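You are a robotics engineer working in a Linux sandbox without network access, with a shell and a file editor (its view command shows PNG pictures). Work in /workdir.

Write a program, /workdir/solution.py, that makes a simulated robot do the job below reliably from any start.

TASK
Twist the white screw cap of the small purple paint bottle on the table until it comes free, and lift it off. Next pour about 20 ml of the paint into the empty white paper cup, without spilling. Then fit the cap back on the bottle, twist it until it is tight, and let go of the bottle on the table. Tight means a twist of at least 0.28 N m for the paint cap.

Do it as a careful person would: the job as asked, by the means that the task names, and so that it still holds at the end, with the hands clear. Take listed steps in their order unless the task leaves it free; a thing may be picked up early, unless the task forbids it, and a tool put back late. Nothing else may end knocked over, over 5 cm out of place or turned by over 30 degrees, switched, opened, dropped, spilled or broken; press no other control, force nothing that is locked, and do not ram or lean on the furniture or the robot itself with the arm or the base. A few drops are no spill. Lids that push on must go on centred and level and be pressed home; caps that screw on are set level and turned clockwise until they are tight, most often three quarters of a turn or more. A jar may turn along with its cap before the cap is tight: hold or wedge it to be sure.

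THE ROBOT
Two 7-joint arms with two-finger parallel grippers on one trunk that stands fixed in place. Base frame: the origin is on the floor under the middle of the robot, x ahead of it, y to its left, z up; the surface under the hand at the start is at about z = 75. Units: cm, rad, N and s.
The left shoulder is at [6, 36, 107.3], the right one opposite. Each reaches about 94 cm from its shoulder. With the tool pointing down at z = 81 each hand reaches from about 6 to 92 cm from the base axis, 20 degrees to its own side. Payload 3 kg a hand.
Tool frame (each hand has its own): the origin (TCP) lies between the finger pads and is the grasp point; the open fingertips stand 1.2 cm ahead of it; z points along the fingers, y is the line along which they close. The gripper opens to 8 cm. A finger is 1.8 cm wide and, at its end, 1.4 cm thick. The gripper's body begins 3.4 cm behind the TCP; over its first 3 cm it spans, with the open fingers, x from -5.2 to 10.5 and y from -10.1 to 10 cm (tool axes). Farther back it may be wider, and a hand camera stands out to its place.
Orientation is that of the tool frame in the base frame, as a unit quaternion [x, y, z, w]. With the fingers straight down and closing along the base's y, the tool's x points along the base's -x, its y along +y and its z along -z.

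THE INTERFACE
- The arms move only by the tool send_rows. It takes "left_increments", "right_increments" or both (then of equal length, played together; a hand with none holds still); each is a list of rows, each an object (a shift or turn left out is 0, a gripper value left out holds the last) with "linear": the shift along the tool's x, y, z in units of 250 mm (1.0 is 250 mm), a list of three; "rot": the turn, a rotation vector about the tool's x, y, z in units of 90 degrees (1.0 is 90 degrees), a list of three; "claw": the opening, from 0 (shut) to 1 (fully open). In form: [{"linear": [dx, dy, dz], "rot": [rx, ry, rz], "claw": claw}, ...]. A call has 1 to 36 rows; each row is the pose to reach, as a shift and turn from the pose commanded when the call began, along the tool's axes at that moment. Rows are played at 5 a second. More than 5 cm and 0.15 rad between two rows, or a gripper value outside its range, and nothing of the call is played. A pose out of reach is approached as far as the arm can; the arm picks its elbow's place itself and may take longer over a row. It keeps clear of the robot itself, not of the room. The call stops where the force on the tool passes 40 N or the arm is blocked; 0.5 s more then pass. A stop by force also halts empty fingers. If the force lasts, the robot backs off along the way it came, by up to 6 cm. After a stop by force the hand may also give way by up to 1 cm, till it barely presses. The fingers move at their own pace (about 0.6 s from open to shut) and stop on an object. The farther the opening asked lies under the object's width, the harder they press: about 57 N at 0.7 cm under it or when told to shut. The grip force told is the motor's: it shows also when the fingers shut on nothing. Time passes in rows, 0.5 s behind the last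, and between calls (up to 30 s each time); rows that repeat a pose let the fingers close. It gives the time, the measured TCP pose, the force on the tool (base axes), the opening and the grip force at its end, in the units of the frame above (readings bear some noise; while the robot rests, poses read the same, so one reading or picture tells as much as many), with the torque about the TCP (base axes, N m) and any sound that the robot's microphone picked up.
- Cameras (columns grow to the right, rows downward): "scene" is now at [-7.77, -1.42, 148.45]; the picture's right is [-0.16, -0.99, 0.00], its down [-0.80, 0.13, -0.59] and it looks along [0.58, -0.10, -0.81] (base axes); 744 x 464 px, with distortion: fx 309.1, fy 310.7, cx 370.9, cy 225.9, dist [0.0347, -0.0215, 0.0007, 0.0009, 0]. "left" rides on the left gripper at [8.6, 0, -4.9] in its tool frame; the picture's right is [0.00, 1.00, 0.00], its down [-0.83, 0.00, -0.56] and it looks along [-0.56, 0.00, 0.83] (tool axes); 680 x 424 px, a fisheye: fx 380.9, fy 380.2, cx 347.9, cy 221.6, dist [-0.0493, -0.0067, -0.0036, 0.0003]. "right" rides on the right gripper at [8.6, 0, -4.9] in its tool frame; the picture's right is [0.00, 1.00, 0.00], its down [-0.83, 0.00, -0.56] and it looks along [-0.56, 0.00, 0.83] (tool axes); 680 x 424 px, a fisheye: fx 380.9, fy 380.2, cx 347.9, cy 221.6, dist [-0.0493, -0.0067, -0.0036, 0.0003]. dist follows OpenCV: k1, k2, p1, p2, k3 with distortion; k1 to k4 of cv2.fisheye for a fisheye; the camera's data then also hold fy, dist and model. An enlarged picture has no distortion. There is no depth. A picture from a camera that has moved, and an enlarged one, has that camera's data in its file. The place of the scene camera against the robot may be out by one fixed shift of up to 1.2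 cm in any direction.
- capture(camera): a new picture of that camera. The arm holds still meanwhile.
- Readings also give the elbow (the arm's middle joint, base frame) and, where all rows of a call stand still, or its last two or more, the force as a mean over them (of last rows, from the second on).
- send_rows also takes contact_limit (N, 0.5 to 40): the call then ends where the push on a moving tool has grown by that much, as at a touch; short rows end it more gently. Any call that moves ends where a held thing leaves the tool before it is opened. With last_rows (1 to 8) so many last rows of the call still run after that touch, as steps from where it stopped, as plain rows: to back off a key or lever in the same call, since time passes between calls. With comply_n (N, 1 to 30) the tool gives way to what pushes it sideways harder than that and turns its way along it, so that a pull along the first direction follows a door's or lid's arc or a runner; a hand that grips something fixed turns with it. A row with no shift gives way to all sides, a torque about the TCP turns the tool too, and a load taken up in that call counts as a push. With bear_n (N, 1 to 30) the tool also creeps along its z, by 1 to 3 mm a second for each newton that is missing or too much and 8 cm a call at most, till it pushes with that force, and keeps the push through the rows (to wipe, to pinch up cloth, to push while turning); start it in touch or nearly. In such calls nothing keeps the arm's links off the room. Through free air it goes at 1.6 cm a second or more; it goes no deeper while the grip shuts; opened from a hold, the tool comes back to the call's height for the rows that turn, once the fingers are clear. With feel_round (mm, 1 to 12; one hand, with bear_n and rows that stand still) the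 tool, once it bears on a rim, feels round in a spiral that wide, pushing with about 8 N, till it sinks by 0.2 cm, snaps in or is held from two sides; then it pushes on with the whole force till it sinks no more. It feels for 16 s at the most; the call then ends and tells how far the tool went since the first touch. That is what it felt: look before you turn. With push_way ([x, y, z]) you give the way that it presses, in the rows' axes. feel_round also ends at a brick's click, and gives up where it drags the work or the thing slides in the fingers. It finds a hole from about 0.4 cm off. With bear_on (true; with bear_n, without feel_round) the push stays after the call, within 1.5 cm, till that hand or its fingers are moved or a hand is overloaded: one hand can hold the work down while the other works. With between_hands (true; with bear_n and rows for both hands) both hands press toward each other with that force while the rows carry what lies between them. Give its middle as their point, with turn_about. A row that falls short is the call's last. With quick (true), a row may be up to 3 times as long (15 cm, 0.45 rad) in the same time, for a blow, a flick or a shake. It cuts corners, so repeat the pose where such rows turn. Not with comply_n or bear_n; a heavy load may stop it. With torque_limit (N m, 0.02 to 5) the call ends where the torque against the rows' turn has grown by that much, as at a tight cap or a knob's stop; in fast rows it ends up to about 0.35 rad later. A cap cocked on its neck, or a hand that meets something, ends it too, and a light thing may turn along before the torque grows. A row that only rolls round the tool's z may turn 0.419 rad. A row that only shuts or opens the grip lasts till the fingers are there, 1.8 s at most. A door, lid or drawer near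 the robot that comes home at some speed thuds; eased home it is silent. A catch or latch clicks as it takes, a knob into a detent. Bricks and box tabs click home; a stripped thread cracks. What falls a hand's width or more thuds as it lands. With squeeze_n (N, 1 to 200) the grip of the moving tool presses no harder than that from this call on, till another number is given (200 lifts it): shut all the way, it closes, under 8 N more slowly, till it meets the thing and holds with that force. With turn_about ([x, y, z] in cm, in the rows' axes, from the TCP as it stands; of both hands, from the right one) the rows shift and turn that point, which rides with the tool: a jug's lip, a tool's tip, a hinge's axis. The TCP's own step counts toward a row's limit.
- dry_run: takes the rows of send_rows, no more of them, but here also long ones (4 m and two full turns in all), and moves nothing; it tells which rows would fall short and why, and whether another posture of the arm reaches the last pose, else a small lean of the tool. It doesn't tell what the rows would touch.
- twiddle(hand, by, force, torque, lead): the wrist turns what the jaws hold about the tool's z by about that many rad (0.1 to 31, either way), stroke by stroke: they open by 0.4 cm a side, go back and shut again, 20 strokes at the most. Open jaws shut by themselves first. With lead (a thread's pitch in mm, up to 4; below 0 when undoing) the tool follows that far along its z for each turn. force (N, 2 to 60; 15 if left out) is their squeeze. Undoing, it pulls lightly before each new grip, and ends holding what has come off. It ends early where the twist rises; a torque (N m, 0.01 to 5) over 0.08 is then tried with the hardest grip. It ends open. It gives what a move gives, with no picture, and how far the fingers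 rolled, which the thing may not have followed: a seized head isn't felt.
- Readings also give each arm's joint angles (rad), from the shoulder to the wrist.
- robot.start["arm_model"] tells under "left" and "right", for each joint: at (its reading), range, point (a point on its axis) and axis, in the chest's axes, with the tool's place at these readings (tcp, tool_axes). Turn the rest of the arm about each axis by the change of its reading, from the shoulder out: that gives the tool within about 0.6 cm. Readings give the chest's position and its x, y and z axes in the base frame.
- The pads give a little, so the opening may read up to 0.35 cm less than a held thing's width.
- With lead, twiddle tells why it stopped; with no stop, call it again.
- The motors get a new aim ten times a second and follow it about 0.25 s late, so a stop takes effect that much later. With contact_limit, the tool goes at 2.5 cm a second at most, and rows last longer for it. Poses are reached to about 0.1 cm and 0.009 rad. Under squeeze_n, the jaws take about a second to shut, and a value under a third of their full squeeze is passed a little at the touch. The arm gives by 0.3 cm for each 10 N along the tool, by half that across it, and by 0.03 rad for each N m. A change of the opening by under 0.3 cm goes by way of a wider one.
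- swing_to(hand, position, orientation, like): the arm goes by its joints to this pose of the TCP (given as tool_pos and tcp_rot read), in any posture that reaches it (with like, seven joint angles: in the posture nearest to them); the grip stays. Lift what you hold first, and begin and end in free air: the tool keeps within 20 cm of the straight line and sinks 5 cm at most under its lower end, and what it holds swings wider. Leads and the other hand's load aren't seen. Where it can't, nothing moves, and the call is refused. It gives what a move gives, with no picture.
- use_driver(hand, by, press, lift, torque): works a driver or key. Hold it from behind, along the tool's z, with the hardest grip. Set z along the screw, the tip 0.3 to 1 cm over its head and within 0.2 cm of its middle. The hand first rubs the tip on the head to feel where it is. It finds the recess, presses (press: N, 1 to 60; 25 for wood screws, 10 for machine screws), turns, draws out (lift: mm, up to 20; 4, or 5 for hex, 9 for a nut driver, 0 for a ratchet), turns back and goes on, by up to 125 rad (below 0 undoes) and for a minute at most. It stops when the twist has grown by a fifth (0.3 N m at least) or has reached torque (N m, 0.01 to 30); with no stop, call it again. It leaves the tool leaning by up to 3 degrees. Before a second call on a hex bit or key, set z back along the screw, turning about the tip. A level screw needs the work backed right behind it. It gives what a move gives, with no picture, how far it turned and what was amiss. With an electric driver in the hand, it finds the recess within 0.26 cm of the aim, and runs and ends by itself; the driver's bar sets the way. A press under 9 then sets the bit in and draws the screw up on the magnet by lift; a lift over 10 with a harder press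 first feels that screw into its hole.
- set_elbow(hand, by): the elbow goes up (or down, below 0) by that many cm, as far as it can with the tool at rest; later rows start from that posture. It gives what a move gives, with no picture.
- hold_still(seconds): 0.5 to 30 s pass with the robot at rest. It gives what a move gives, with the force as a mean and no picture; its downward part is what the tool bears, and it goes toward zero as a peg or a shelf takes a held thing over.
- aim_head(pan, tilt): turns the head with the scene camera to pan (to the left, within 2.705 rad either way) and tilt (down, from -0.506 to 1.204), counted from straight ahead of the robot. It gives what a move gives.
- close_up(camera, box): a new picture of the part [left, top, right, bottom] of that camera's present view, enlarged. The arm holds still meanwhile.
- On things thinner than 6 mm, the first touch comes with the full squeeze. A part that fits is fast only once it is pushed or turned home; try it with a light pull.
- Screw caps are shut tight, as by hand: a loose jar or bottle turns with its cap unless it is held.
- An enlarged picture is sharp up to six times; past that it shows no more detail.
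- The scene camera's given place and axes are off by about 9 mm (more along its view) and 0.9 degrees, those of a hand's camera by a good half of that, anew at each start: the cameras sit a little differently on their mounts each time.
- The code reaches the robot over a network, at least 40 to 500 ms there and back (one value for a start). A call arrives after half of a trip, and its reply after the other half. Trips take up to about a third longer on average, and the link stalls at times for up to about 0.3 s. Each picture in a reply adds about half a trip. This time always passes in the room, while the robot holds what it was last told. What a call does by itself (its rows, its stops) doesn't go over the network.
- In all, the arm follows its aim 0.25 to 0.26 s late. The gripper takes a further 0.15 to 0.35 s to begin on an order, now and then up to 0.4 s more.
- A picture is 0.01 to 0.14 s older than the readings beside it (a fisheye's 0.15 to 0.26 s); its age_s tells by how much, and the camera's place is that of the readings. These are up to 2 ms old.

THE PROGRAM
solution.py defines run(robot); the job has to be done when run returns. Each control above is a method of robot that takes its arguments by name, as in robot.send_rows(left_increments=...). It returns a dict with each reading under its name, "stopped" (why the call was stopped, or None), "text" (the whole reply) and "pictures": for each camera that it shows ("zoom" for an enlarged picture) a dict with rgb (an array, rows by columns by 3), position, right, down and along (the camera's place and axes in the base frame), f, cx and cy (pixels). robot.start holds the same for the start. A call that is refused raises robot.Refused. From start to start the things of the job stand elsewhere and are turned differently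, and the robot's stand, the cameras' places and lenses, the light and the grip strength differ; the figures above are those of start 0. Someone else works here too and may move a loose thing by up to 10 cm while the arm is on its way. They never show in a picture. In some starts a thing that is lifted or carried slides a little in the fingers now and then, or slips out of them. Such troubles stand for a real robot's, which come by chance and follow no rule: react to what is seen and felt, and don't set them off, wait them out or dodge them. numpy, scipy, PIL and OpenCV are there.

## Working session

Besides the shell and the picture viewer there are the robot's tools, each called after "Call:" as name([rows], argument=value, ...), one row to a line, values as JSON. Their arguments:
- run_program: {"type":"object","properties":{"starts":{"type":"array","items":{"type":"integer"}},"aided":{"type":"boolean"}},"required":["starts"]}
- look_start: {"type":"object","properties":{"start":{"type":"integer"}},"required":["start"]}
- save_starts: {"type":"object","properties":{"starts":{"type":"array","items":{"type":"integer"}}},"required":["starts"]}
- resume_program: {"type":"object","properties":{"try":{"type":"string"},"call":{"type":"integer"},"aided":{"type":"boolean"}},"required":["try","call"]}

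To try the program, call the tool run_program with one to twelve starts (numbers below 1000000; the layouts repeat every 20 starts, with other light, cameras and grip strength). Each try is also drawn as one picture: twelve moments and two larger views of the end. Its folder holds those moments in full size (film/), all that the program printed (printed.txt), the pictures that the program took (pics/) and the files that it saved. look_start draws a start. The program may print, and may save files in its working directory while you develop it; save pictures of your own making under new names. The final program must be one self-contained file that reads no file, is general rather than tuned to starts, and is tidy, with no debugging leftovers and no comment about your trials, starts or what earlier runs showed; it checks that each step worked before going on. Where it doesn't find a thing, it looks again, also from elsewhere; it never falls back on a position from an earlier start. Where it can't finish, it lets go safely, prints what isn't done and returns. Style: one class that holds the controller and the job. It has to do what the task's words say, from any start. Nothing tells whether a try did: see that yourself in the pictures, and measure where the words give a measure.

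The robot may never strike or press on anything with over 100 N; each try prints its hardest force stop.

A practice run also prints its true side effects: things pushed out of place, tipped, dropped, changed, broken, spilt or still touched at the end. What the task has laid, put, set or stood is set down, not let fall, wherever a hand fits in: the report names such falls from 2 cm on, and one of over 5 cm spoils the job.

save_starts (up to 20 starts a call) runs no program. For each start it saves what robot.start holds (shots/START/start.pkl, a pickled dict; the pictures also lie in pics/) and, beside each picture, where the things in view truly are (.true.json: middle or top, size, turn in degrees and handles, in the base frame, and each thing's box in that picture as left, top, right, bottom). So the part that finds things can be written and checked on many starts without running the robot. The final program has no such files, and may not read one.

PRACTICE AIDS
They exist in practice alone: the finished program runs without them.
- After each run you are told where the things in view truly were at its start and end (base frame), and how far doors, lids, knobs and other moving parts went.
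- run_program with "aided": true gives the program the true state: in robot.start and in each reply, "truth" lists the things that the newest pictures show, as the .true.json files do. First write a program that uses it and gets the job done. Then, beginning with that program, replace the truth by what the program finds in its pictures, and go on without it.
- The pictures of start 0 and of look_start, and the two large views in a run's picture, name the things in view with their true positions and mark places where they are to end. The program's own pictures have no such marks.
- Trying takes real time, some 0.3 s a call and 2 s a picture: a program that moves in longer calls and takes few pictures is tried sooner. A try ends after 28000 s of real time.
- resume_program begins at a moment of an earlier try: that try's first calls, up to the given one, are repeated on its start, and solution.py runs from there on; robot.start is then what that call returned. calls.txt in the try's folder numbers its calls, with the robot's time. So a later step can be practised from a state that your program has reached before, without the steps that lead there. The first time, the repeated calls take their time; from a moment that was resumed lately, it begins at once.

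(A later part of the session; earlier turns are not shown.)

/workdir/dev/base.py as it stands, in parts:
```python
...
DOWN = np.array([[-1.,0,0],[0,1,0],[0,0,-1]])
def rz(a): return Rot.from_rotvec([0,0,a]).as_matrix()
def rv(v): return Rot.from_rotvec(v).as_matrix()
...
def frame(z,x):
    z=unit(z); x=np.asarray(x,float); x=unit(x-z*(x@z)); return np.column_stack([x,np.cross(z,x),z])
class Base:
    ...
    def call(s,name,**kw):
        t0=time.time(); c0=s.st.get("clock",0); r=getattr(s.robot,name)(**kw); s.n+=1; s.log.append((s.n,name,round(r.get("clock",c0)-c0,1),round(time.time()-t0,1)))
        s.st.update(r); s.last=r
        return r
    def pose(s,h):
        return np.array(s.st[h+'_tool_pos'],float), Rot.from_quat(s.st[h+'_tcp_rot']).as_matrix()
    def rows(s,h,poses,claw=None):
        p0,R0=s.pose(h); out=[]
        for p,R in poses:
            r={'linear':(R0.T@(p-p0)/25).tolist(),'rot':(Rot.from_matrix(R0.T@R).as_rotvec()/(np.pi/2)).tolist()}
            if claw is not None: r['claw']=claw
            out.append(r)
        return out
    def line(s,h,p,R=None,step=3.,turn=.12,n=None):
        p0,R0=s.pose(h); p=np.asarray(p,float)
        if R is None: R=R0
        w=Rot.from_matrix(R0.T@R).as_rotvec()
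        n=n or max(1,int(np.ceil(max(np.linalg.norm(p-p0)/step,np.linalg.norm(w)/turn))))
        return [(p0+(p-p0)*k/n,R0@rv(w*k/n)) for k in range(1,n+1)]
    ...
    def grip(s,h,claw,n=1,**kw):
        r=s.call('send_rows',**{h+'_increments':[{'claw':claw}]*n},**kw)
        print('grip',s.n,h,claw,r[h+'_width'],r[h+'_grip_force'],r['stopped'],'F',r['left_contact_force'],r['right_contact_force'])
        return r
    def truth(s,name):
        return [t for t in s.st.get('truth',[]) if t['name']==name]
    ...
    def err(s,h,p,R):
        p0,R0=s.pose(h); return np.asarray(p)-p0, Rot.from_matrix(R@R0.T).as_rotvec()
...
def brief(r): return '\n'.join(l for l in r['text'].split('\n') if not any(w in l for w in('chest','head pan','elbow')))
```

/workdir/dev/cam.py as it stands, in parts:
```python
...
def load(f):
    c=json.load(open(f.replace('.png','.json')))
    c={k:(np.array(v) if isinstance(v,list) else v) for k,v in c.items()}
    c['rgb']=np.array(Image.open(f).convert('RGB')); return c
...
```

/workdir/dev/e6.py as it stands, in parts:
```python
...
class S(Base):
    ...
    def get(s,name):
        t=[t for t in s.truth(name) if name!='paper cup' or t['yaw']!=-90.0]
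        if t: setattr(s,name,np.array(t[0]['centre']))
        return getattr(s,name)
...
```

```bash
cd /workdir && python3 - <<'E'
import json,pickle,glob,numpy as np
for s in range(20):
    D=pickle.load(open(f'shots/{s}/start.pkl','rb'))
    T={}
    for f in glob.glob(f'shots/{s}/**/*.true.json',recursive=True):
        j=json.load(open(f)); j=j if isinstance(j,list) else j.get('things',j)
        for t in j:
            if t['name']=='paint bottle': T['b']=t['centre']
            if t['name']=='paper cup' and t['yaw']!=-90: T['c']=t['centre']
    b=np.array(T.get('b',[0,0,0]))[:2]; c=np.array(T.get('c',[0,0,0]))[:2]
    print(s,b,round(np.hypot(*(b-[6,-36]))),c,round(np.hypot(*(c-[6,36]))),round(np.hypot(*(c-[6,-36]))),'L',np.round(D['left_tool_pos']),'R',np.round(D['right_tool_pos']))
print(D['arm_model']['left']['range'],D['arm_model']['right']['range'])
E
cat dev/k6.py; grep -h "^path\|^move" runs/007_start16/printed.txt | cut -c1-200 | sed -n 14,34p
```

```text
0 [57.4 15.2] 73 [82.5  6.8] 82 88 L [ 44.  30. 108.] R [ 60.  -6. 112.]
1 [62.6  0.6] 67 [88.2 10.5] 86 94 L [ 60.  31. 115.] R [ 57. -25. 116.]
2 [64.9  4.7] 72 [78.1 11.2] 76 86 L [ 47.  30. 116.] R [ 52. -19. 113.]
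3 [50.8 -5. ] 54 [73.2 -1.6] 77 75 L [ 59.  14. 106.] R [ 59. -36. 114.]
4 [56.8  7.2] 67 [ 73.  -18.6] 86 69 L [ 60.  31. 110.] R [ 49. -21. 108.]
5 [ 59.1 -18.6] 56 [84.5 -2. ] 87 86 L [ 59.  13. 111.] R [ 55. -40. 116.]
6 [ 57.1 -19.5] 54 [ 78.8 -10. ] 86 77 L [ 64.  12. 110.] R [ 57. -38. 111.]
7 [ 57.6 -10.1] 58 [76.6 -9.7] 84 75 L [ 58.  15. 108.] R [ 59. -33. 106.]
8 [ 55.5 -14.5] 54 [85.7 10. ] 84 92 L [ 52.  10. 110.] R [ 56. -28. 106.]
9 [56.3 -1.3] 61 [76.4 -0.8] 79 79 L [ 54.  24. 112.] R [ 51. -22. 108.]
10 [56.1 13. ] 70 [71.1 -0.9] 75 74 L [ 59.  35. 107.] R [ 66. -10. 114.]
11 [55.7  0.8] 62 [68.1 -0.4] 72 72 L [ 60.  31. 109.] R [ 59. -31. 106.]
12 [64.1  6.1] 72 [82.   2.5] 83 85 L [ 47.  28. 112.] R [ 61. -27. 115.]
13 [61.   0.2] 66 [84.4 13.6] 82 93 L [ 60.  25. 108.] R [ 50. -13. 112.]
14 [58.8 -4.7] 61 [84.1  0.1] 86 86 L [ 55.  24. 106.] R [ 61. -31. 112.]
15 [57.8 -4.9] 60 [78.8 -1.4] 82 81 L [ 52.  13. 112.] R [ 59. -29. 107.]
16 [ 64.5 -22.6] 60 [83.6 -8.2] 89 82 L [ 57.  11. 109.] R [ 53. -40. 113.]
17 [55.1 19.2] 74 [81.1 11.5] 79 89 L [ 43.  39. 112.] R [ 64. -12. 105.]
18 [58.5 15.2] 73 [71.5  5.4] 72 77 L [ 44.  29. 108.] R [ 41.  -5. 111.]
19 [53.3 13.8] 69 [67.  -1.9] 72 70 L [ 52.  29. 116.] R [ 68. -17. 114.]
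[[-2.86234, 2.86234], [-1.72788, 1.72788], [-2.86234, 2.86234], [0.10472, 3.03687], [-2.86234, 2.86234], [-0.57596, 3.12414], [-3.64774, 2.07694]] [[-2.86234, 2.86234], [-1.72788, 1.72788], [-2.86234, 2.86234], [0.10472, 3.03687], [-2.86234, 2.86234], [-0.57596, 3.12414], [-3.64774, 2.07694]]
from kin import *
import json
L=Arm('left'); Rr=Arm('right'); UP=np.array([0,0,1.])
def hdg(d): return np.array([np.cos(np.radians(d)),np.sin(np.radians(d)),0])
RB=frame([0,-1,0],[0,0,-1]); hd=hdg(-110)
RV=frame(hdg(35)*np.sin(np.radians(40))-UP*np.cos(np.radians(40)),-UP)@rz(np.radians(172))
for c in ([88.2,10.5],[83.6,-8.2],[73,-18.6],[67,-1.9],[71.5,5.4],[84.4,13.6],[78,11.2]):
    C=np.r_[c,82.4]
    def pp(deg,phi=-35):
        t=np.radians(deg); R=rv(np.cross(UP,hd)*t)@frame(hd,-UP)@rv([np.radians(phi),0,0])
        lip=C+hd*.6+UP*max(2.4,1.3+8.8*np.cos(t))
        return lip-R@[-4.8,0,0]-1.1*(hd*np.cos(t)-UP*np.sin(t)),R
    qr,e,m=Rr.ik(np.array([50,-12,98.]),rz(np.radians(245))@DOWN,[-.3,.35,.9,2.1,-.35,.9,-3.5])
    qr,e,m=Rr.path(qr,C+hdg(-90)*11.5+UP*18-RV@[8.6,0,-4.9],RV); T=spheres(Rr,qr)
    q,_,_=L.path([0.52,.56,-.165,2.26,1.96,1.53,-2.8],np.array([50,max(C[1],0)+14,96]),RB)
    p0,R0=L.fk(q)[:2]; p1,R1=pp(50); w=Rot.from_matrix(R0.T@R1).as_rotvec(); g=[];lo=[]
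    for p,R in [(p0+(p1-p0)*k,R0@rv(w*k)) for k in (0,.25,.5,.75,1)]+[pp(70),pp(90)]:
        q,e2,m2=L.path(q,p,R,n=4); S=spheres(L,q); g.append(gap(S,T)); lo.append((S[:,2]-S[:,3]).min())
    print(c,qr.round(1),round(e,3),'gap',np.round(g,1),'low',np.round(lo),q.round(1),round(e2,3))
move 30 right [50.13  0.05 97.51] -> [50.16, 0.03, 97.58] None t 48.2 q [0.12, 0.211, 0.581, 2.1, -0.147, 0.873, -3.496] F [0.9, 0.6, 0.0]
move 33 right [ 50.13 -11.95  98.51] -> [50.12, -11.77, 98.41] None t 51.0 q [-1.192, 0.147, 1.703, 2.33, -0.197, 0.838, -3.632] F [0.9, 0.7, -0.2]
move 34 left [50 14 96] -> [49.98, 13.87, 95.97] None t 53.4 q [0.307, 0.288, -0.276, 2.431, 1.644, 1.616, -2.709] F [0.8, 0.0, -1.2]
move 35 right [ 81.52 -22.62  91.17] -> [81.48, -22.7, 91.19] None t 56.5 q [-0.578, 0.941, 0.805, 1.691, -0.775, 0.201, -3.37] F [-0.4, -0.4, 0.7]
move 38 left [84.89 -4.64 87.11] -> [84.84, -4.74, 87.22] None t 62.2 q [0.614, 1.248, -0.389, 0.845, 1.471, 0.703, -2.103] F [0.0, 0.9, -0.4]
path 41 left None t 65.7 err [ 0.009 -0.03   0.042] [0.    0.004 0.002] q [0.838, 1.379, -0.775, 0.829, 1.007, 0.571, -1.78] []
path 51 left None t 74.2 err [0.002 0.081 0.066] [ 0.005 -0.003  0.001] q [0.628, 1.257, -0.414, 0.841, 1.435, 0.688, -2.086] []
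move 55 left [84.43 -5.92 87.79] -> [84.51, -5.35, 87.43] None t 79.1 q [0.436, 1.482, -0.3, 0.405, 1.407, 0.99, -1.897] F [0.1, -0.5, -1.0]
move 57 left [50 14 96] -> [50.04, 14.13, 95.86] None t 84.6 q [0.009, 0.288, 0.019, 2.423, 1.593, 1.557, -2.712] F [-0.1, 0.0, -1.0]
move 60 right [ 50.13 -11.95  98.51] -> [50.19, -12.21, 98.36] None t 118.9 q [-1.098, 0.431, 1.634, 2.314, -0.553, 0.929, -3.382] F [0.6, -0.2, 0.1]
move 61 left [50.19 -0.   88.67] -> [50.12, -0.02, 88.62] None t 121.2 q [0.211, 0.539, 0.148, 2.257, 1.871, 1.384, -2.834] F [0.7, 0.3, -1.3]
move 62 right [50.13  0.05 97.51] -> [50.1, 0.13, 97.62] None t 123.0 q [-0.482, 0.506, 1.257, 2.07, -0.583, 0.99, -3.192] F [0.1, 1.0, -0.2]
move 63 right [50.13  0.05 97.51] -> [50.11, 0.11, 97.58] None t 123.9 q [-0.485, 0.508, 1.258, 2.07, -0.583, 0.988, -3.194] F [0.4, -0.2, 0.5]
move 66 right [50.11  0.11 95.31] -> [50.12, -0.06, 95.16] None t 125.6 q [-0.447, 0.536, 1.204, 2.091, -0.632, 0.942, -3.175] F [-0.5, 0.6, -0.8]
move 67 right [50.11  0.11 95.31] -> [50.13, 0.17, 95.43] None t 126.5 q [-0.44, 0.536, 1.204, 2.084, -0.627, 0.949, -3.164] F [0.1, -0.4, 0.0]
move 68 right [50.11  0.11 95.31] -> [50.07, 0.07, 95.24] None t 127.5 q [-0.443, 0.534, 1.204, 2.089, -0.628, 0.944, -3.164] F [-0.1, -0.7, 0.0]
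move 70 right [50.11  0.11 93.41] -> [50.07, 0.13, 94.65] stopped in row 9 (right hand): the force on the tool changed by as much as was asked; the commanded pose now lies on the row's line, as far al
move 81 left [50.19 16.   92.67] -> [50.34, 15.94, 92.79] None t 163.6 q [0.002, 0.379, -0.017, 2.384, 1.555, 1.585, -2.765] F [0.6, -0.2, 0.6]
move 83 right [ 64.5 -22.6  85.4] -> [64.54, -22.41, 85.21] None t 167.5 q [0.058, 0.478, 0.175, 2.025, -0.143, 0.649, 1.07] F [0.3, 0.6, -0.3]
move 84 right [ 64.5 -22.6  83.4] -> [64.69, -22.59, 84.03] stopped in row 9 (right hand): the force on the tool changed by as much as was asked; the commanded pose now lies on the row's line, as far 
move 86 right [ 64.5 -22.6  99.4] -> [64.34, -22.54, 99.39] None t 173.4 q [0.04, 0.237, 0.197, 1.967, -0.065, 0.949, 1.021] F [-0.1, -0.6, 0.0]
```

```bash
cd /workdir && cat > dev/e7.py <<'E'
Y=lambda d: rz(np.radians(d))@DOWN
def hdg(d): return np.array([np.cos(np.radians(d)),np.sin(np.radians(d)),0])
UP=np.array([0,0,1.])
class S(Base):
    meta=[]
    def note(s,label):
        s.meta.append(dict(label=label,n=s.n,**{k:s.st[k] for k in s.st if k.endswith(('tool_pos','tcp_rot','width','clock'))},truth=[t for t in s.st['truth'] if t['name'] in('paint bottle','paint cap','paper cup')]))
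    def cap(s,cam,label):
        c=s.call('capture',camera=cam)['pictures'][cam]; s.note(label); print('pic',s.n,label,s.T('paint bottle'),s.T('paint cap'),s.st['left_width'],s.st['right_width']); return c
    def get(s,name):
        t=[t for t in s.truth(name) if name!='paper cup' or t['yaw']!=-90.0]
        if t: setattr(s,name,np.array(t[0]['centre']))
        return getattr(s,name)
    def path(s,h,poses,claw=None,ok=False,settle=3,**kw):
        poses=(poses+[poses[-1]]*settle)[:36]
        r=s.call('send_rows',**{h+'_increments':s.rows(h,poses,claw)},**kw)
        print('path',s.n,h,r['stopped'],'t',r['clock'],r[h+'_tool_pos'],'err',*s.err(h,*poses[-1]),'q',r[h+'_joint angles'],[l for l in r['text'].split('\n') if 'short' in l or 'sound' in l])
        if r['stopped'] and not ok: raise RuntimeError(r['stopped'])
        return r
    def to(s,h,p,R,step=3,turn=.13,**kw): return s.path(h,s.line(h,p,R,step,turn),**kw)
    def roll(s,angs,lead=.4,**kw):
        r=s.call('send_rows',right_increments=[{'rot':[0,0,a/(np.pi/2)],'linear':[0,0,a/2/np.pi*lead/25]} for a in angs],**kw)
        R=s.pose('right')[1]
        print('roll',s.n,round(angs[-1],2),r['stopped'],r['right_tool_pos'],'yaw',round(np.degrees(np.arctan2(-R[1,0],-R[0,0]))),'q7',r['right_joint angles'][6],'T',r['right_ft_torque'][2],r['left_ft_torque'][2],'F',r['right_contact_force'],'w',r['right_width'],r['left_width'],s.T('paint bottle'),s.T('paint cap'),[l for l in r['text'].split('\n') if not l.startswith(('left','right','chest','head','clock','stopped'))]); return r
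def run(robot):
    s=S(robot)
    try: go(s)
    except RuntimeError as e:
        print('ABORT',e,brief(s.last)); s.call('hold_still',seconds=2); s.cap('right','ab'); s.cap('left','ab'); s.cap('scene','ab')
    finally: open('times.txt','w').write('\n'.join(map(str,s.log))); json.dump(s.meta,open('meta.json','w')); print(' '*3000)
def go(s):
    b=s.get('paint bottle'); s.get('paper cup'); key=int(round(b[0]*10))%3
    s.call('aim_head',pan=0.,tilt=0.75)
    RB=frame([0,-1,0],[0,0,-1]); H=np.array([47,0,88.5])
    s.call('send_rows',right_increments=s.rows('right',s.line('right',[46,-40,108],n=12)),left_increments=s.rows('left',s.line('left',[46,40,108],n=12)))
    s.call('close_up',camera='scene',box=[242,150,502,312]); s.note('scene')
    az=np.degrees(np.arctan2(b[1]+36,b[0]-6)); y0=az-98
    s.to('right',[b[0],b[1],100],Y(az+30),step=4); s.cap('right','far'); b=s.get('paint bottle')
    s.to('right',[b[0],b[1],88],Y(az+70)); s.cap('right','near'); b=s.get('paint bottle')
    s.to('right',[b[0],b[1],88],Y(az-14)); s.cap('right','near'); b=s.get('paint bottle')
    s.to('right',[b[0],b[1],88],Y(y0)); s.cap('right','near'); b=s.get('paint bottle')
    s.to('right',b+[0,0,4.6],Y(y0),step=1.5); s.cap('right','near')
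    s.grip('right',0,squeeze_n=200)
    s.cap('right','gripped')
    s.to('right',b+[0,0,7],Y(y0),step=1,settle=0)
    s.to('right',H+[0,0,5],Y(-62),step=2)
    r=s.call('swing_to',hand='left',position=[47,26,102],orientation=Rot.from_matrix(RB).as_quat().tolist(),like=[.3,.2,-.45,2.45,1.4,1.7,-2.6])
    H=s.pose('right')[0]-[0,0,5]
    s.to('left',H+[0,8,0],RB)
    s.cap('left','pre'); s.cap('right','lifted')
    s.to('left',H,RB,step=1.5)
    s.grip('left',0,squeeze_n=200)
    s.cap('left','held')
    s.roll(-np.r_[np.arange(1,8)*.08,.56+np.arange(1,17)*.3])
    P,R=s.pose('right'); s.to('right',P+[0,0,1.5],R,step=.3,contact_limit=4,settle=0)
    s.to('right',P+[0,0,3.5],Y(180)); s.cap('right','mouth0')
    K=H+[0,-16,0]; K[2]=75
    try:
        s.to('right',P+[0,-16,3.5],Y(90)); s.to('right',K+[0,0,3],Y(90)); s.cap('right','inhand0')
        s.to('right',K+[0,0,1.1],Y(90),step=.2,contact_limit=3,ok=True,settle=0)
    except RuntimeError as e: print('DROP',brief(s.last))
    s.grip('right',1); s.to('right',K+[0,0,22],Y(90)); s.cap('right','capdown')
    HB=s.pose('left')[0]
    C=s.get('paper cup')+[0,0,3.6]
    W=np.array([47,max(C[1],0)+14,96])
    s.to('left',W,RB,step=2)
    RV=frame(hdg(35)*np.sin(np.radians(40))-UP*np.cos(np.radians(40)),-UP)@rz(np.radians(172))
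    V=lambda: C+hdg(-90)*11.5+UP*18-RV@[8.6,0,-4.9]
    s.to('right',V()+[0,0,5],RV); s.cap('right','cup')
    s.to('right',V(),RV); c=s.cap('right','cup')
    C2=s.get('paper cup')+[0,0,3.6]
    if np.linalg.norm(C2-C)>1:
        print('CUP MOVED',C,C2); C=C2; s.to('right',V(),RV); c=s.cap('right','cup')
    def zoom(label):
        d=C-[0,0,1]-c['position']; x,y,z=d@c['right'],d@c['down'],d@c['along']; r=np.hypot(x,y); t=np.arctan2(r,z); k=t*(1+c['dist'][0]*t*t)/r
        u,v=c['cx']+c['f']*x*k,c['cy']+c['f']*y*k
        s.call('close_up',camera='right',box=[int(u-75),int(v-75),int(u+75),int(v+75)]); s.note(label)
    zoom('empty')
    hd=hdg(-110)
    def pp(deg,phi=-35):
        t=np.radians(deg); R=rv(np.cross(UP,hd)*t)@frame(hd,-UP)@rv([np.radians(phi),0,0])
        lip=C+hd*.6+UP*max(2.4,1.3+8.8*np.cos(t))
        return lip-R@[-4.8,0,0]-1.1*(hd*np.cos(t)-UP*np.sin(t)),R
    s.to('left',*pp(50),step=2,turn=.07)
    s.cap('right','t50'); s.cap('left','t50l')
    s.path('left',[pp(d) for d in (54,58,62)]); s.cap('right','t62'); print('cup',s.T('paper cup'))
    if key==0:
        for d in (68,72,76,79,82,84,86,86,87,87,88,88):
            s.path('left',[pp(d)],settle=0); zoom('pour%d'%d)
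        s.path('left',[pp(d) for d in np.arange(81,52,-7)])
        zoom('back')
    s.to('left',W,RB,step=2,turn=.07)
    if key==0: r=s.call('hold_still',seconds=30); print('WEIGHT',r['left_mean force']); zoom('final'); s.cap('right','finalw')
    s.to('right',K+[0,0,22],Y(180))
    s.to('left',HB,RB,step=2); s.cap('left','back')
    s.cap('right','capfar'); k=s.get('paint cap')
    s.to('right',k+[0,0,6],Y(90)); s.cap('right','capnear'); k=s.get('paint cap')
    s.to('right',[k[0],k[1],76.45],Y(90),step=1,claw=.7); s.cap('right','capnear')
    s.grip('right',0); s.cap('right','inhand')
    s.to('right',P+[0,-16,3.5],Y(90))
    for y in (90,180,245): s.to('right',P+[0,0,3.5],Y(y)); s.cap('right','mouth')
    R=Y(245)
    d=s.get('paint bottle')-s.get('paint cap'); d[2]=0; p=s.pose('right')[0]+d; p[2]=P[2]
    s.to('right',p+[0,0,1.5],R); s.cap('right','mouth2')
    s.to('right',p-[0,0,.6],R,step=.12,contact_limit=4,ok=True); print(s.T('paint bottle'),s.T('paint cap'),P)
    if s.pose('right')[0][2]>P[2]+.35:
        r=s.call('send_rows',right_increments=[{}]*3,bear_n=5,feel_round=4); print('FEEL',brief(r)); print(s.T('paint bottle'),s.T('paint cap'))
    for k in range(3):
        if s.roll(np.r_[np.arange(1,14)*.3,3.9+np.arange(1,19)*.08],torque_limit=.2)['stopped']: break
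        s.grip('right',.5); s.roll(-np.arange(1,15)*.38,lead=0); s.grip('right',0)
    for k in range(10):
        if (s.st['right_ft_torque'][2]-s.st['left_ft_torque'][2])/2>.43: break
        s.roll([.04])
    s.cap('right','tight')
    s.grip('left',1); s.to('left',HB+[0,16,0],RB,settle=0); s.to('left',HB+[0,26,12],RB)
    s.cap('right','lifted2')
    p,R=s.pose('right')
    s.to('right',[p[0],p[1],85.5],R,step=2)
    s.to('right',[p[0],p[1],83.4],R,step=.2,contact_limit=3,ok=True)
    s.grip('right',.7); s.to('right',[p[0],p[1],100],R); s.cap('right','end')
E
cat dev/base.py dev/e7.py > solution.py
```

```text
(no output)
```

Call:
run_program(starts=[2,5,6,7,9,10,13,17], aided=true)

```text
start 2: the program ran to its end; ended at 138 s after 83 calls; force stops 0; side effects: none; picture: runs/008_start2/film.png
truly, at the start (base frame, cm): paint bottle middle [64.9, 4.7, 79.4], turned 59.0 degrees; paper cup middle [78.1, 11.2, 78.8], turned 171.0 degrees; sifting flap middle [77.3, -25.0, 84.7], turned to -0.0 degrees (shut 0.0, open 100.0); paint cap middle [64.9, 4.7, 83.4], turned 59.0 degrees; craft stick middle [63.5, -27.0, 75.1], turned -78.0 degrees; glitter shaker middle [77.5, -26.2, 79.7], turned -82.0 degrees; paper cup middle [70.0, -36.5, 78.6], turned -90.0 degrees; lamp head middle [91.1, -2.5, 120.6], turned to 0.0 degrees (shut -40.0, open 40.0); sifting flap middle [82.7, -33.3, 84.7], turned to -0.0 degrees (shut 0.0, open 100.0); fabric blossom middle [66.8, 33.8, 75.6], turned -65.0 degrees
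truly, at the end (base frame, cm): paint bottle middle [46.9, 0.2, 79.4], turned 56.0 degrees; paper cup middle [78.1, 11.2, 78.8], turned 171.0 degrees; paint cap middle [46.9, 0.2, 83.4], turned 106.0 degrees; fabric blossom middle [66.8, 33.8, 75.6], turned -65.0 degrees; fabric blossom middle [66.9, 40.4, 75.6], turned -90.0 degrees; paper plate middle [70.0, 37.2, 75.8], turned -90.0 degrees; fabric blossom middle [73.3, 33.9, 75.6], turned -15.0 degrees; fabric blossom middle [73.2, 40.3, 75.6], turned -40.0 degrees; craft stick middle [63.5, -27.0, 75.1], turned -78.0 degrees; sifting flap middle [77.3, -25.0, 84.7], turned to -0.0 degrees (shut 0.0, open 100.0); pouring flap middle [77.7, -27.4, 84.7], turned to -0.0 degrees (shut 0.0, open 100.0)
truly, parts that move: sifting flap turns from 0 (shut) to 100 (open) degrees: -0 at the start, -0 to -0 on the way, -0 at the end; lamp head turns from -40 (shut) to 40 (open) degrees: 0 at the start, 0 to 0 on the way, 0 at the end; sifting flap turns from 0 (shut) to 100 (open) degrees: -0 at the start, -0 to -0 on the way, -0 at the end; pouring flap turns from 0 (shut) to 100 (open) degrees: -0 at the start, -0 to -0 on the way, -0 at the end; tool drawer slides from 0 (shut) to 310 (open) mm: 0 at the start, 0 to 0 on the way, 0 at the end; pouring flap turns from 0 (shut) to 100 (open) degrees: -0 at the start, -0 to -0 on the way, -0 at the end; pouring flap turns from 0 (shut) to 100 (open) degrees: -0 at the start, -0 to -0 on the way, -0 at the end; sifting flap turns from 0 (shut) to 100 (open) degrees: -0 at the start, -0 to -0 on the way, -0 at the end

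start 5: the program ran to its end; ended at 184 s after 112 calls; force stops 0; side effects: none; picture: runs/008_start5/film.png
truly, at the start (base frame, cm): paint bottle middle [59.1, -18.6, 79.4], turned 96.0 degrees; paper cup middle [84.5, -2.0, 78.8], turned 78.0 degrees; fabric blossom middle [66.8, 23.8, 75.6], turned -65.0 degrees; pouring flap middle [77.7, -37.4, 84.7], turned to -0.0 degrees (shut 0.0, open 100.0); sifting flap middle [77.3, -35.0, 84.7], turned to -0.0 degrees (shut 0.0, open 100.0); paint cap middle [59.1, -18.6, 83.4], turned 96.0 degrees; fabric blossom middle [73.3, 23.9, 75.6], turned -15.0 degrees; paper plate middle [70.0, 27.2, 75.8], turned -90.0 degrees; fabric blossom middle [66.9, 30.4, 75.6], turned -90.0 degrees; paper cup middle [70.0, -46.5, 78.6], turned -90.0 degrees; fabric blossom middle [73.2, 30.3, 75.6], turned -40.0 degrees; pouring flap middle [82.3, -45.7, 84.7], turned to -0.0 degrees (shut 0.0, open 100.0); sifting flap middle [82.7, -43.3, 84.7], turned to -0.0 degrees (shut 0.0, open 100.0); craft stick middle [63.5, -37.0, 75.1], turned -78.0 degrees; lamp head middle [91.1, -12.5, 120.6], turned to 0.0 degrees (shut -40.0, open 40.0); glitter shaker middle [77.5, -36.2, 79.7], turned -82.0 degrees
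truly, at the end (base frame, cm): paint bottle middle [46.9, -0.2, 79.4], turned 124.0 degrees; paper cup middle [84.5, -2.0, 78.8], turned 78.0 degrees; paint cap middle [46.9, -0.2, 83.4], turned 116.0 degrees; fabric blossom middle [66.8, 23.8, 75.6], turned -65.0 degrees; fabric blossom middle [66.9, 30.4, 75.6], turned -90.0 degrees; paper plate middle [70.0, 27.2, 75.8], turned -90.0 degrees; tool drawer middle [56.0, 21.0, 66.1], slid to 0.0 (shut 0.0, open 31.0); fabric blossom middle [73.3, 23.9, 75.6], turned -15.0 degrees; fabric blossom middle [73.2, 30.3, 75.6], turned -40.0 degrees
truly, parts that move: pouring flap turns from 0 (shut) to 100 (open) degrees: -0 at the start, -0 to -0 on the way, -0 at the end; sifting flap turns from 0 (shut) to 100 (open) degrees: -0 at the start, -0 to -0 on the way, -0 at the end; pouring flap turns from 0 (shut) to 100 (open) degrees: -0 at the start, -0 to -0 on the way, -0 at the end; sifting flap turns from 0 (shut) to 100 (open) degrees: -0 at the start, -0 to -0 on the way, -0 at the end; lamp head turns from -40 (shut) to 40 (open) degrees: 0 at the start, 0 to 0 on the way, 0 at the end; supply drawer slides from 0 (shut) to 310 (open) mm: 0 at the start, 0 to 0 on the way, 0 at the end; tool drawer slides from 0 (shut) to 310 (open) mm: 0 at the start, 0 to 0 on the way, 0 at the end; sifting flap turns from 0 (shut) to 100 (open) degrees: -0 at the start, -0 to -0 on the way, -0 at the end

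start 6: the program ran to its end; ended at 153 s after 83 calls; force stops 0; side effects: none; picture: runs/008_start6/film.png
truly, at the start (base frame, cm): paint bottle middle [57.1, -19.5, 79.4], turned 16.0 degrees; paper cup middle [78.8, -10.0, 78.8], turned 55.0 degrees; lamp head middle [86.0, -7.5, 120.6], turned to 0.0 degrees (shut -40.0, open 40.0); pouring flap middle [72.7, -32.4, 84.7], turned to -0.0 degrees (shut 0.0, open 100.0); sifting flap middle [72.3, -30.0, 84.7], turned to -0.0 degrees (shut 0.0, open 100.0); paint cap middle [57.1, -19.5, 83.4], turned 16.0 degrees; pouring flap middle [77.3, -40.7, 84.7], turned to -0.0 degrees (shut 0.0, open 100.0); sifting flap middle [77.7, -38.3, 84.7], turned to -0.0 degrees (shut 0.0, open 100.0); paper cup middle [65.0, -41.5, 78.6], turned -90.0 degrees; glitter shaker middle [72.5, -31.2, 79.7], turned -82.0 degrees; craft stick middle [58.5, -32.0, 75.1], turned -78.0 degrees; sifting flap middle [82.2, -46.3, 84.7], turned to -0.0 degrees (shut 0.0, open 100.0); glitter shaker middle [77.5, -39.5, 79.7], turned -100.0 degrees; pouring flap middle [82.8, -48.7, 84.7], turned to -0.0 degrees (shut 0.0, open 100.0); fabric blossom middle [61.8, 28.8, 75.6], turned -65.0 degrees; fabric blossom middle [68.3, 28.9, 75.6], turned -15.0 degrees
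truly, at the end (base frame, cm): paint bottle middle [47.1, -0.2, 79.4], turned 33.0 degrees; paper cup middle [78.8, -10.0, 78.8], turned 55.0 degrees; paint cap middle [47.1, -0.2, 83.4], turned 78.0 degrees; fabric blossom middle [61.8, 28.8, 75.6], turned -65.0 degrees; fabric blossom middle [61.9, 35.4, 75.6], turned -90.0 degrees; paper plate middle [65.0, 32.2, 75.8], turned -90.0 degrees; fabric blossom middle [68.3, 28.9, 75.6], turned -15.0 degrees; fabric blossom middle [68.2, 35.3, 75.6], turned -40.0 degrees; craft mat middle [80.1, -2.4, 75.1], turned -90.0 degrees; craft stick middle [58.5, -32.0, 75.1], turned -78.0 degrees; sifting flap middle [72.3, -30.0, 84.7], turned to -0.0 degrees (shut 0.0, open 100.0); frosted plastic sheet middle [82.6, -5.7, 75.2], turned -85.0 degrees; pouring flap middle [72.7, -32.4, 84.7], turned to -0.0 degrees (shut 0.0, open 100.0); lamp head middle [86.0, -7.5, 120.6], turned to 0.0 degrees (shut -40.0, open 40.0)
truly, parts that move: lamp head turns from -40 (shut) to 40 (open) degrees: 0 at the start, 0 to 0 on the way, 0 at the end; pouring flap turns from 0 (shut) to 100 (open) degrees: -0 at the start, -0 to -0 on the way, -0 at the end; sifting flap turns from 0 (shut) to 100 (open) degrees: -0 at the start, -0 to -0 on the way, -0 at the end; pouring flap turns from 0 (shut) to 100 (open) degrees: -0 at the start, -0 to -0 on the way, -0 at the end; sifting flap turns from 0 (shut) to 100 (open) degrees: -0 at the start, -0 to -0 on the way, -0 at the end; sifting flap turns from 0 (shut) to 100 (open) degrees: -0 at the start, -0 to -0 on the way, -0 at the end; pouring flap turns from 0 (shut) to 100 (open) degrees: -0 at the start, -0 to -0 on the way, -0 at the end; sifting flap turns from 0 (shut) to 100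 (open) degrees: -0 at the start, -0 to -0 on the way, -0 at the end

start 7: the program ran to its end; ended at 191 s after 112 calls; force stops 0; side effects: none; picture: runs/008_start7/film.png
truly, at the start (base frame, cm): paint bottle middle [57.6, -10.1, 79.4], turned 27.0 degrees; paper cup middle [76.6, -9.7, 78.8], turned 2.0 degrees; pouring flap middle [72.7, -27.4, 84.7], turned to -0.0 degrees (shut 0.0, open 100.0); sifting flap middle [72.3, -25.0, 84.7], turned to -0.0 degrees (shut 0.0, open 100.0); pouring flap middle [77.3, -35.7, 84.7], turned to -0.0 degrees (shut 0.0, open 100.0); sifting flap middle [77.7, -33.3, 84.7], turned to -0.0 degrees (shut 0.0, open 100.0); paper cup middle [65.0, -36.5, 78.6], turned -90.0 degrees; glitter shaker middle [72.5, -26.2, 79.7], turned -82.0 degrees; craft stick middle [58.5, -27.0, 75.1], turned -78.0 degrees; paint cap middle [57.6, -10.1, 83.4], turned 27.0 degrees; glitter shaker middle [77.5, -34.5, 79.7], turned -100.0 degrees; sifting flap middle [82.2, -41.3, 84.7], turned to -0.0 degrees (shut 0.0, open 100.0); pouring flap middle [82.8, -43.7, 84.7], turned to -0.0 degrees (shut 0.0, open 100.0); lamp head middle [86.0, -2.5, 120.6], turned to 0.0 degrees (shut -40.0, open 40.0); glitter shaker middle [82.5, -42.5, 79.7], turned -76.0 degrees; fabric blossom middle [61.8, 33.8, 75.6], turned -65.0 degrees
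truly, at the end (base frame, cm): paint bottle middle [47.0, -0.2, 79.4], turned 34.0 degrees; paper cup middle [76.6, -9.7, 78.8], turned 2.0 degrees; paint cap middle [47.0, -0.2, 83.4], turned 80.0 degrees; fabric blossom middle [61.8, 33.8, 75.6], turned -65.0 degrees; fabric blossom middle [61.9, 40.4, 75.6], turned -90.0 degrees; paper plate middle [65.0, 37.2, 75.8], turned -90.0 degrees; fabric blossom middle [68.3, 33.9, 75.6], turned -15.0 degrees; fabric blossom middle [68.2, 40.3, 75.6], turned -40.0 degrees; craft stick middle [58.5, -27.0, 75.1], turned -78.0 degrees; sifting flap middle [72.3, -25.0, 84.7], turned to -0.0 degrees (shut 0.0, open 100.0); pouring flap middle [72.7, -27.4, 84.7], turned to -0.0 degrees (shut 0.0, open 100.0); craft mat middle [80.1, 2.6, 75.1], turned -90.0 degrees; glitter shaker middle [72.5, -26.2, 79.7], turned -82.0 degrees; frosted plastic sheet middle [82.6, -0.7, 75.2], turned -85.0 degrees; lamp head middle [86.0, -2.5, 120.6], turned to 0.0 degrees (shut -40.0, open 40.0)
truly, parts that move: pouring flap turns from 0 (shut) to 100 (open) degrees: -0 at the start, -0 to -0 on the way, -0 at the end; sifting flap turns from 0 (shut) to 100 (open) degrees: -0 at the start, -0 to -0 on the way, -0 at the end; pouring flap turns from 0 (shut) to 100 (open) degrees: -0 at the start, -0 to -0 on the way, -0 at the end; sifting flap turns from 0 (shut) to 100 (open) degrees: -0 at the start, -0 to -0 on the way, -0 at the end; sifting flap turns from 0 (shut) to 100 (open) degrees: -0 at the start, -0 to -0 on the way, -0 at the end; pouring flap turns from 0 (shut) to 100 (open) degrees: -0 at the start, -0 to -0 on the way, -0 at the end; lamp head turns from -40 (shut) to 40 (open) degrees: 0 at the start, 0 to 0 on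 the way, 0 at the end; sifting flap turns from 0 (shut) to 100 (open) degrees: -0 at the start, -0 to -0 on the way, -0 at the end

start 9: the program ran to its end; ended at 146 s after 83 calls; force stops 0; side effects: none; picture: runs/008_start9/film.png
truly, at the start (base frame, cm): paint bottle middle [56.3, -1.3, 79.4], turned -88.0 degrees; paper cup middle [76.4, -0.8, 78.8], turned -125.0 degrees; sifting flap middle [67.3, -30.0, 84.7], turned to -0.0 degrees (shut 0.0, open 100.0); pouring flap middle [67.7, -32.5, 84.7], turned to -0.0 degrees (shut 0.0, open 100.0); paint cap middle [56.3, -1.3, 83.4], turned -88.0 degrees; glitter shaker middle [67.5, -31.2, 79.7], turned -82.0 degrees; craft stick middle [53.5, -32.0, 75.1], turned -78.0 degrees; lamp head middle [81.0, -7.5, 120.6], turned to 0.0 degrees (shut -40.0, open 40.0); sifting flap middle [72.7, -38.3, 84.7], turned to -0.0 degrees (shut 0.0, open 100.0); fabric blossom middle [56.8, 28.8, 75.6], turned -65.0 degrees; pouring flap middle [72.3, -40.8, 84.7], turned to -0.0 degrees (shut 0.0, open 100.0); paper cup middle [60.0, -41.5, 78.6], turned -90.0 degrees; paper plate middle [60.0, 32.2, 75.8], turned -90.0 degrees; fabric blossom middle [63.3, 28.9, 75.6], turned -15.0 degrees; fabric blossom middle [56.9, 35.4, 75.6], turned -90.0 degrees; fabric blossom middle [63.2, 35.3, 75.6], turned -40.0 degrees
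truly, at the end (base frame, cm): paint bottle middle [46.9, 0.1, 79.4], turned -89.0 degrees; paper cup middle [76.4, -0.8, 78.8], turned -125.0 degrees; paint cap middle [46.9, 0.1, 83.4], turned -44.0 degrees; fabric blossom middle [56.8, 28.8, 75.6], turned -65.0 degrees; fabric blossom middle [56.9, 35.4, 75.6], turned -90.0 degrees; paper plate middle [60.0, 32.2, 75.8], turned -90.0 degrees; fabric blossom middle [63.3, 28.9, 75.6], turned -15.0 degrees; fabric blossom middle [63.2, 35.3, 75.6], turned -40.0 degrees; craft mat middle [75.1, -2.4, 75.1], turned -90.0 degrees; sifting flap middle [67.3, -30.0, 84.7], turned to -0.0 degrees (shut 0.0, open 100.0); frosted plastic sheet middle [77.5, -5.7, 75.2], turned -85.0 degrees; lamp head middle [81.0, -7.5, 120.6], turned to 0.0 degrees (shut -40.0, open 40.0); craft stick middle [53.5, -32.0, 75.1], turned -78.0 degrees; paper cup middle [75.5, 46.0, 78.6], turned -90.0 degrees; paper plate middle [79.5, 32.2, 75.8], turned -90.0 degrees; pouring flap middle [67.7, -32.5, 84.7], turned to -0.0 degrees (shut 0.0, open 100.0)
truly, parts that move: sifting flap turns from 0 (shut) to 100 (open) degrees: -0 at the start, -0 to -0 on the way, -0 at the end; pouring flap turns from 0 (shut) to 100 (open) degrees: -0 at the start, -0 to -0 on the way, -0 at the end; lamp head turns from -40 (shut) to 40 (open) degrees: 0 at the start, 0 to 0 on the way, 0 at the end; sifting flap turns from 0 (shut) to 100 (open) degrees: -0 at the start, -0 to -0 on the way, -0 at the end; pouring flap turns from 0 (shut) to 100 (open) degrees: -0 at the start, -0 to -0 on the way, -0 at the end; sifting flap turns from 0 (shut) to 100 (open) degrees: -0 at the start, -0 to -0 on the way, -0 at the end; sifting flap turns from 0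 (shut) to 100 (open) degrees: -0 at the start, -0 to -0 on the way, -0 at the end; pouring flap turns from 0 (shut) to 100 (open) degrees: -0 at the start, -0 to -0 on the way, -0 at the end

start 10: the program ran to its end; ended at 221 s after 112 calls; force stops 0; side effects: none; picture: runs/008_start10/film.png
truly, at the start (base frame, cm): paint bottle middle [56.1, 13.0, 79.4], turned -33.0 degrees; paper cup middle [71.1, -0.9, 78.8], turned -153.0 degrees; lamp head middle [81.0, -7.5, 120.6], turned to 0.0 degrees (shut -40.0, open 40.0); fabric blossom middle [56.9, 35.4, 75.6], turned -90.0 degrees; paper plate middle [60.0, 32.2, 75.8], turned -90.0 degrees; fabric blossom middle [63.2, 35.3, 75.6], turned -40.0 degrees; fabric blossom middle [56.8, 28.8, 75.6], turned -65.0 degrees; fabric blossom middle [63.3, 28.9, 75.6], turned -15.0 degrees; paint cap middle [56.1, 13.0, 83.4], turned -33.0 degrees; paper cup middle [75.5, 46.0, 78.6], turned -90.0 degrees; sifting flap middle [67.3, -30.0, 84.7], turned to -0.0 degrees (shut 0.0, open 100.0); art brush middle [80.7, 53.1, 83.8], turned -90.0 degrees; pouring flap middle [67.7, -32.5, 84.7], turned to -0.0 degrees (shut 0.0, open 100.0); paper plate middle [79.5, 32.2, 75.8], turned -90.0 degrees; paper cup middle [82.6, -10.2, 78.8], turned -90.0 degrees; art brush middle [82.3, 56.9, 83.8], turned -90.0 degrees
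truly, at the end (base frame, cm): paint bottle middle [47.0, 0.0, 79.4], turned -43.0 degrees; paper cup middle [71.1, -0.9, 78.8], turned -153.0 degrees; paint cap middle [47.0, 0.0, 83.4], turned 2.0 degrees; fabric blossom middle [56.8, 28.8, 75.6], turned -65.0 degrees; fabric blossom middle [56.9, 35.4, 75.6], turned -90.0 degrees; paper plate middle [60.0, 32.2, 75.8], turned -90.0 degrees; fabric blossom middle [63.3, 28.9, 75.6], turned -15.0 degrees; fabric blossom middle [63.2, 35.3, 75.6], turned -40.0 degrees; craft mat middle [75.1, -2.4, 75.1], turned -90.0 degrees; sifting flap middle [67.3, -30.0, 84.7], turned to -0.0 degrees (shut 0.0, open 100.0); frosted plastic sheet middle [77.5, -5.7, 75.2], turned -85.0 degrees; lamp head middle [81.0, -7.5, 120.6], turned to 0.0 degrees (shut -40.0, open 40.0); craft stick middle [53.5, -32.0, 75.1], turned -78.0 degrees; paper cup middle [75.5, 46.0, 78.6], turned -90.0 degrees; paper plate middle [79.5, 32.2, 75.8], turned -90.0 degrees; glitter shaker middle [67.5, -31.2, 79.7], turned -82.0 degrees
truly, parts that move: lamp head turns from -40 (shut) to 40 (open) degrees: 0 at the start, 0 to 0 on the way, 0 at the end; sifting flap turns from 0 (shut) to 100 (open) degrees: -0 at the start, -0 to -0 on the way, -0 at the end; pouring flap turns from 0 (shut) to 100 (open) degrees: -0 at the start, -0 to -0 on the way, -0 at the end; pouring flap turns from 0 (shut) to 100 (open) degrees: -0 at the start, -0 to -0 on the way, -0 at the end; sifting flap turns from 0 (shut) to 100 (open) degrees: -0 at the start, -0 to -0 on the way, -0 at the end; pouring flap turns from 0 (shut) to 100 (open) degrees: -0 at the start, -0 to -0 on the way, -0 at the end; sifting flap turns from 0 (shut) to 100 (open) degrees: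 -0 at the start, -0 to -0 on the way, -0 at the end; lamp button slides from 0 (shut) to 3 (open) mm: -0 at the start, -0 to -0 on the way, -0 at the end

start 13: the program ran to its end; ended at 171 s after 88 calls; force stops 0; side effects: none; picture: runs/008_start13/film.png
truly, at the start (base frame, cm): paint bottle middle [61.0, 0.2, 79.4], turned 98.0 degrees; paper cup middle [84.4, 13.6, 78.8], turned -86.0 degrees; paint cap middle [61.0, 0.2, 83.4], turned 98.0 degrees; fabric blossom middle [66.8, 33.8, 75.6], turned -65.0 degrees; paper plate middle [70.0, 37.2, 75.8], turned -90.0 degrees; fabric blossom middle [73.3, 33.9, 75.6], turned -15.0 degrees; fabric blossom middle [66.9, 40.4, 75.6], turned -90.0 degrees; fabric blossom middle [73.2, 40.3, 75.6], turned -40.0 degrees; sifting flap middle [77.3, -25.0, 84.7], turned to -0.0 degrees (shut 0.0, open 100.0); pouring flap middle [77.7, -27.4, 84.7], turned to -0.0 degrees (shut 0.0, open 100.0); craft stick middle [63.5, -27.0, 75.1], turned -78.0 degrees; lamp head middle [91.1, -2.5, 120.6], turned to 0.0 degrees (shut -40.0, open 40.0); glitter shaker middle [77.5, -26.2, 79.7], turned -82.0 degrees
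truly, at the end (base frame, cm): paint bottle middle [47.2, -0.1, 79.4], turned 90.0 degrees; paper cup middle [84.4, 13.6, 78.8], turned -86.0 degrees; paint cap middle [47.2, -0.1, 83.4], turned 131.0 degrees; fabric blossom middle [66.8, 33.8, 75.6], turned -65.0 degrees; fabric blossom middle [66.9, 40.4, 75.6], turned -90.0 degrees; paper plate middle [70.0, 37.2, 75.8], turned -90.0 degrees; tool drawer middle [56.0, 31.0, 66.1], slid to 0.0 (shut 0.0, open 31.0); fabric blossom middle [73.3, 33.9, 75.6], turned -15.0 degrees; fabric blossom middle [73.2, 40.3, 75.6], turned -40.0 degrees; craft stick middle [63.5, -27.0, 75.1], turned -78.0 degrees; sifting flap middle [77.3, -25.0, 84.7], turned to -0.0 degrees (shut 0.0, open 100.0); pouring flap middle [77.7, -27.4, 84.7], turned to -0.0 degrees (shut 0.0, open 100.0); glitter shaker middle [77.5, -26.2, 79.7], turned -82.0 degrees
truly, parts that move: sifting flap turns from 0 (shut) to 100 (open) degrees: -0 at the start, -0 to -0 on the way, -0 at the end; pouring flap turns from 0 (shut) to 100 (open) degrees: -0 at the start, -0 to -0 on the way, -0 at the end; lamp head turns from -40 (shut) to 40 (open) degrees: 0 at the start, 0 to 0 on the way, 0 at the end; pouring flap turns from 0 (shut) to 100 (open) degrees: -0 at the start, -0 to -0 on the way, -0 at the end; sifting flap turns from 0 (shut) to 100 (open) degrees: -0 at the start, -0 to -0 on the way, -0 at the end; pouring flap turns from 0 (shut) to 100 (open) degrees: -0 at the start, -0 to -0 on the way, -0 at the end; sifting flap turns from 0 (shut) to 100 (open) degrees: -0 at the start, -0 to -0 on the way, -0 at the end; lamp button slides from 0 (shut) to 3 (open) mm: -0 at the start, -0 to -0 on the way, -0 at the end

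start 17: the program ran to its end; ended at 153 s after 88 calls; force stops 0; side effects: none; picture: runs/008_start17/film.png
truly, at the start (base frame, cm): paint bottle middle [55.1, 19.2, 79.4], turned 95.0 degrees; paper cup middle [81.1, 11.5, 78.8], turned 32.0 degrees; sifting flap middle [72.3, -25.0, 84.7], turned to -0.0 degrees (shut 0.0, open 100.0); pouring flap middle [72.7, -27.4, 84.7], turned to -0.0 degrees (shut 0.0, open 100.0); lamp head middle [86.0, -2.5, 120.6], turned to 0.0 degrees (shut -40.0, open 40.0); glitter shaker middle [72.5, -26.2, 79.7], turned -82.0 degrees; sifting flap middle [77.7, -33.3, 84.7], turned to -0.0 degrees (shut 0.0, open 100.0); pouring flap middle [77.3, -35.7, 84.7], turned to -0.0 degrees (shut 0.0, open 100.0); craft stick middle [58.5, -27.0, 75.1], turned -78.0 degrees; paper cup middle [65.0, -36.5, 78.6], turned -90.0 degrees; paint cap middle [55.1, 19.2, 83.4], turned 95.0 degrees; glitter shaker middle [77.5, -34.5, 79.7], turned -100.0 degrees; paper cup middle [87.6, -5.2, 78.8], turned -90.0 degrees; frosted plastic sheet middle [82.6, -0.7, 75.2], turned -85.0 degrees; craft mat middle [80.1, 2.6, 75.1], turned -90.0 degrees; sifting flap middle [82.2, -41.3, 84.7], turned to -0.0 degrees (shut 0.0, open 100.0)
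truly, at the end (base frame, cm): paint bottle middle [47.0, 0.1, 79.4], turned 87.0 degrees; paper cup middle [81.1, 11.5, 78.8], turned 32.0 degrees; paint cap middle [47.0, 0.1, 83.4], turned -170.0 degrees; fabric blossom middle [61.8, 33.8, 75.6], turned -65.0 degrees; fabric blossom middle [61.9, 40.4, 75.6], turned -90.0 degrees; paper plate middle [65.0, 37.2, 75.8], turned -90.0 degrees; fabric blossom middle [68.3, 33.9, 75.6], turned -15.0 degrees; fabric blossom middle [68.2, 40.3, 75.6], turned -40.0 degrees; craft stick middle [58.5, -27.0, 75.1], turned -78.0 degrees; sifting flap middle [72.3, -25.0, 84.7], turned to -0.0 degrees (shut 0.0, open 100.0); pouring flap middle [72.7, -27.4, 84.7], turned to -0.0 degrees (shut 0.0, open 100.0); craft mat middle [80.1, 2.6, 75.1], turned -90.0 degrees; glitter shaker middle [72.5, -26.2, 79.7], turned -82.0 degrees; frosted plastic sheet middle [82.6, -0.7, 75.2], turned -85.0 degrees; lamp head middle [86.0, -2.5, 120.6], turned to 0.0 degrees (shut -40.0, open 40.0)
truly, parts that move: sifting flap turns from 0 (shut) to 100 (open) degrees: -0 at the start, -0 to -0 on the way, -0 at the end; pouring flap turns from 0 (shut) to 100 (open) degrees: -0 at the start, -0 to -0 on the way, -0 at the end; lamp head turns from -40 (shut) to 40 (open) degrees: 0 at the start, 0 to 0 on the way, 0 at the end; sifting flap turns from 0 (shut) to 100 (open) degrees: -0 at the start, -0 to -0 on the way, -0 at the end; pouring flap turns from 0 (shut) to 100 (open) degrees: -0 at the start, -0 to -0 on the way, -0 at the end; sifting flap turns from 0 (shut) to 100 (open) degrees: -0 at the start, -0 to -0 on the way, -0 at the end; lamp button slides from 0 (shut) to 3 (open) mm: -0 at the start, -0 to -0 on the way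, -0 at the end; sifting flap turns from 0 (shut) to 100 (open) degrees: -0 at the start, -0 to -0 on the way, -0 at the end
```

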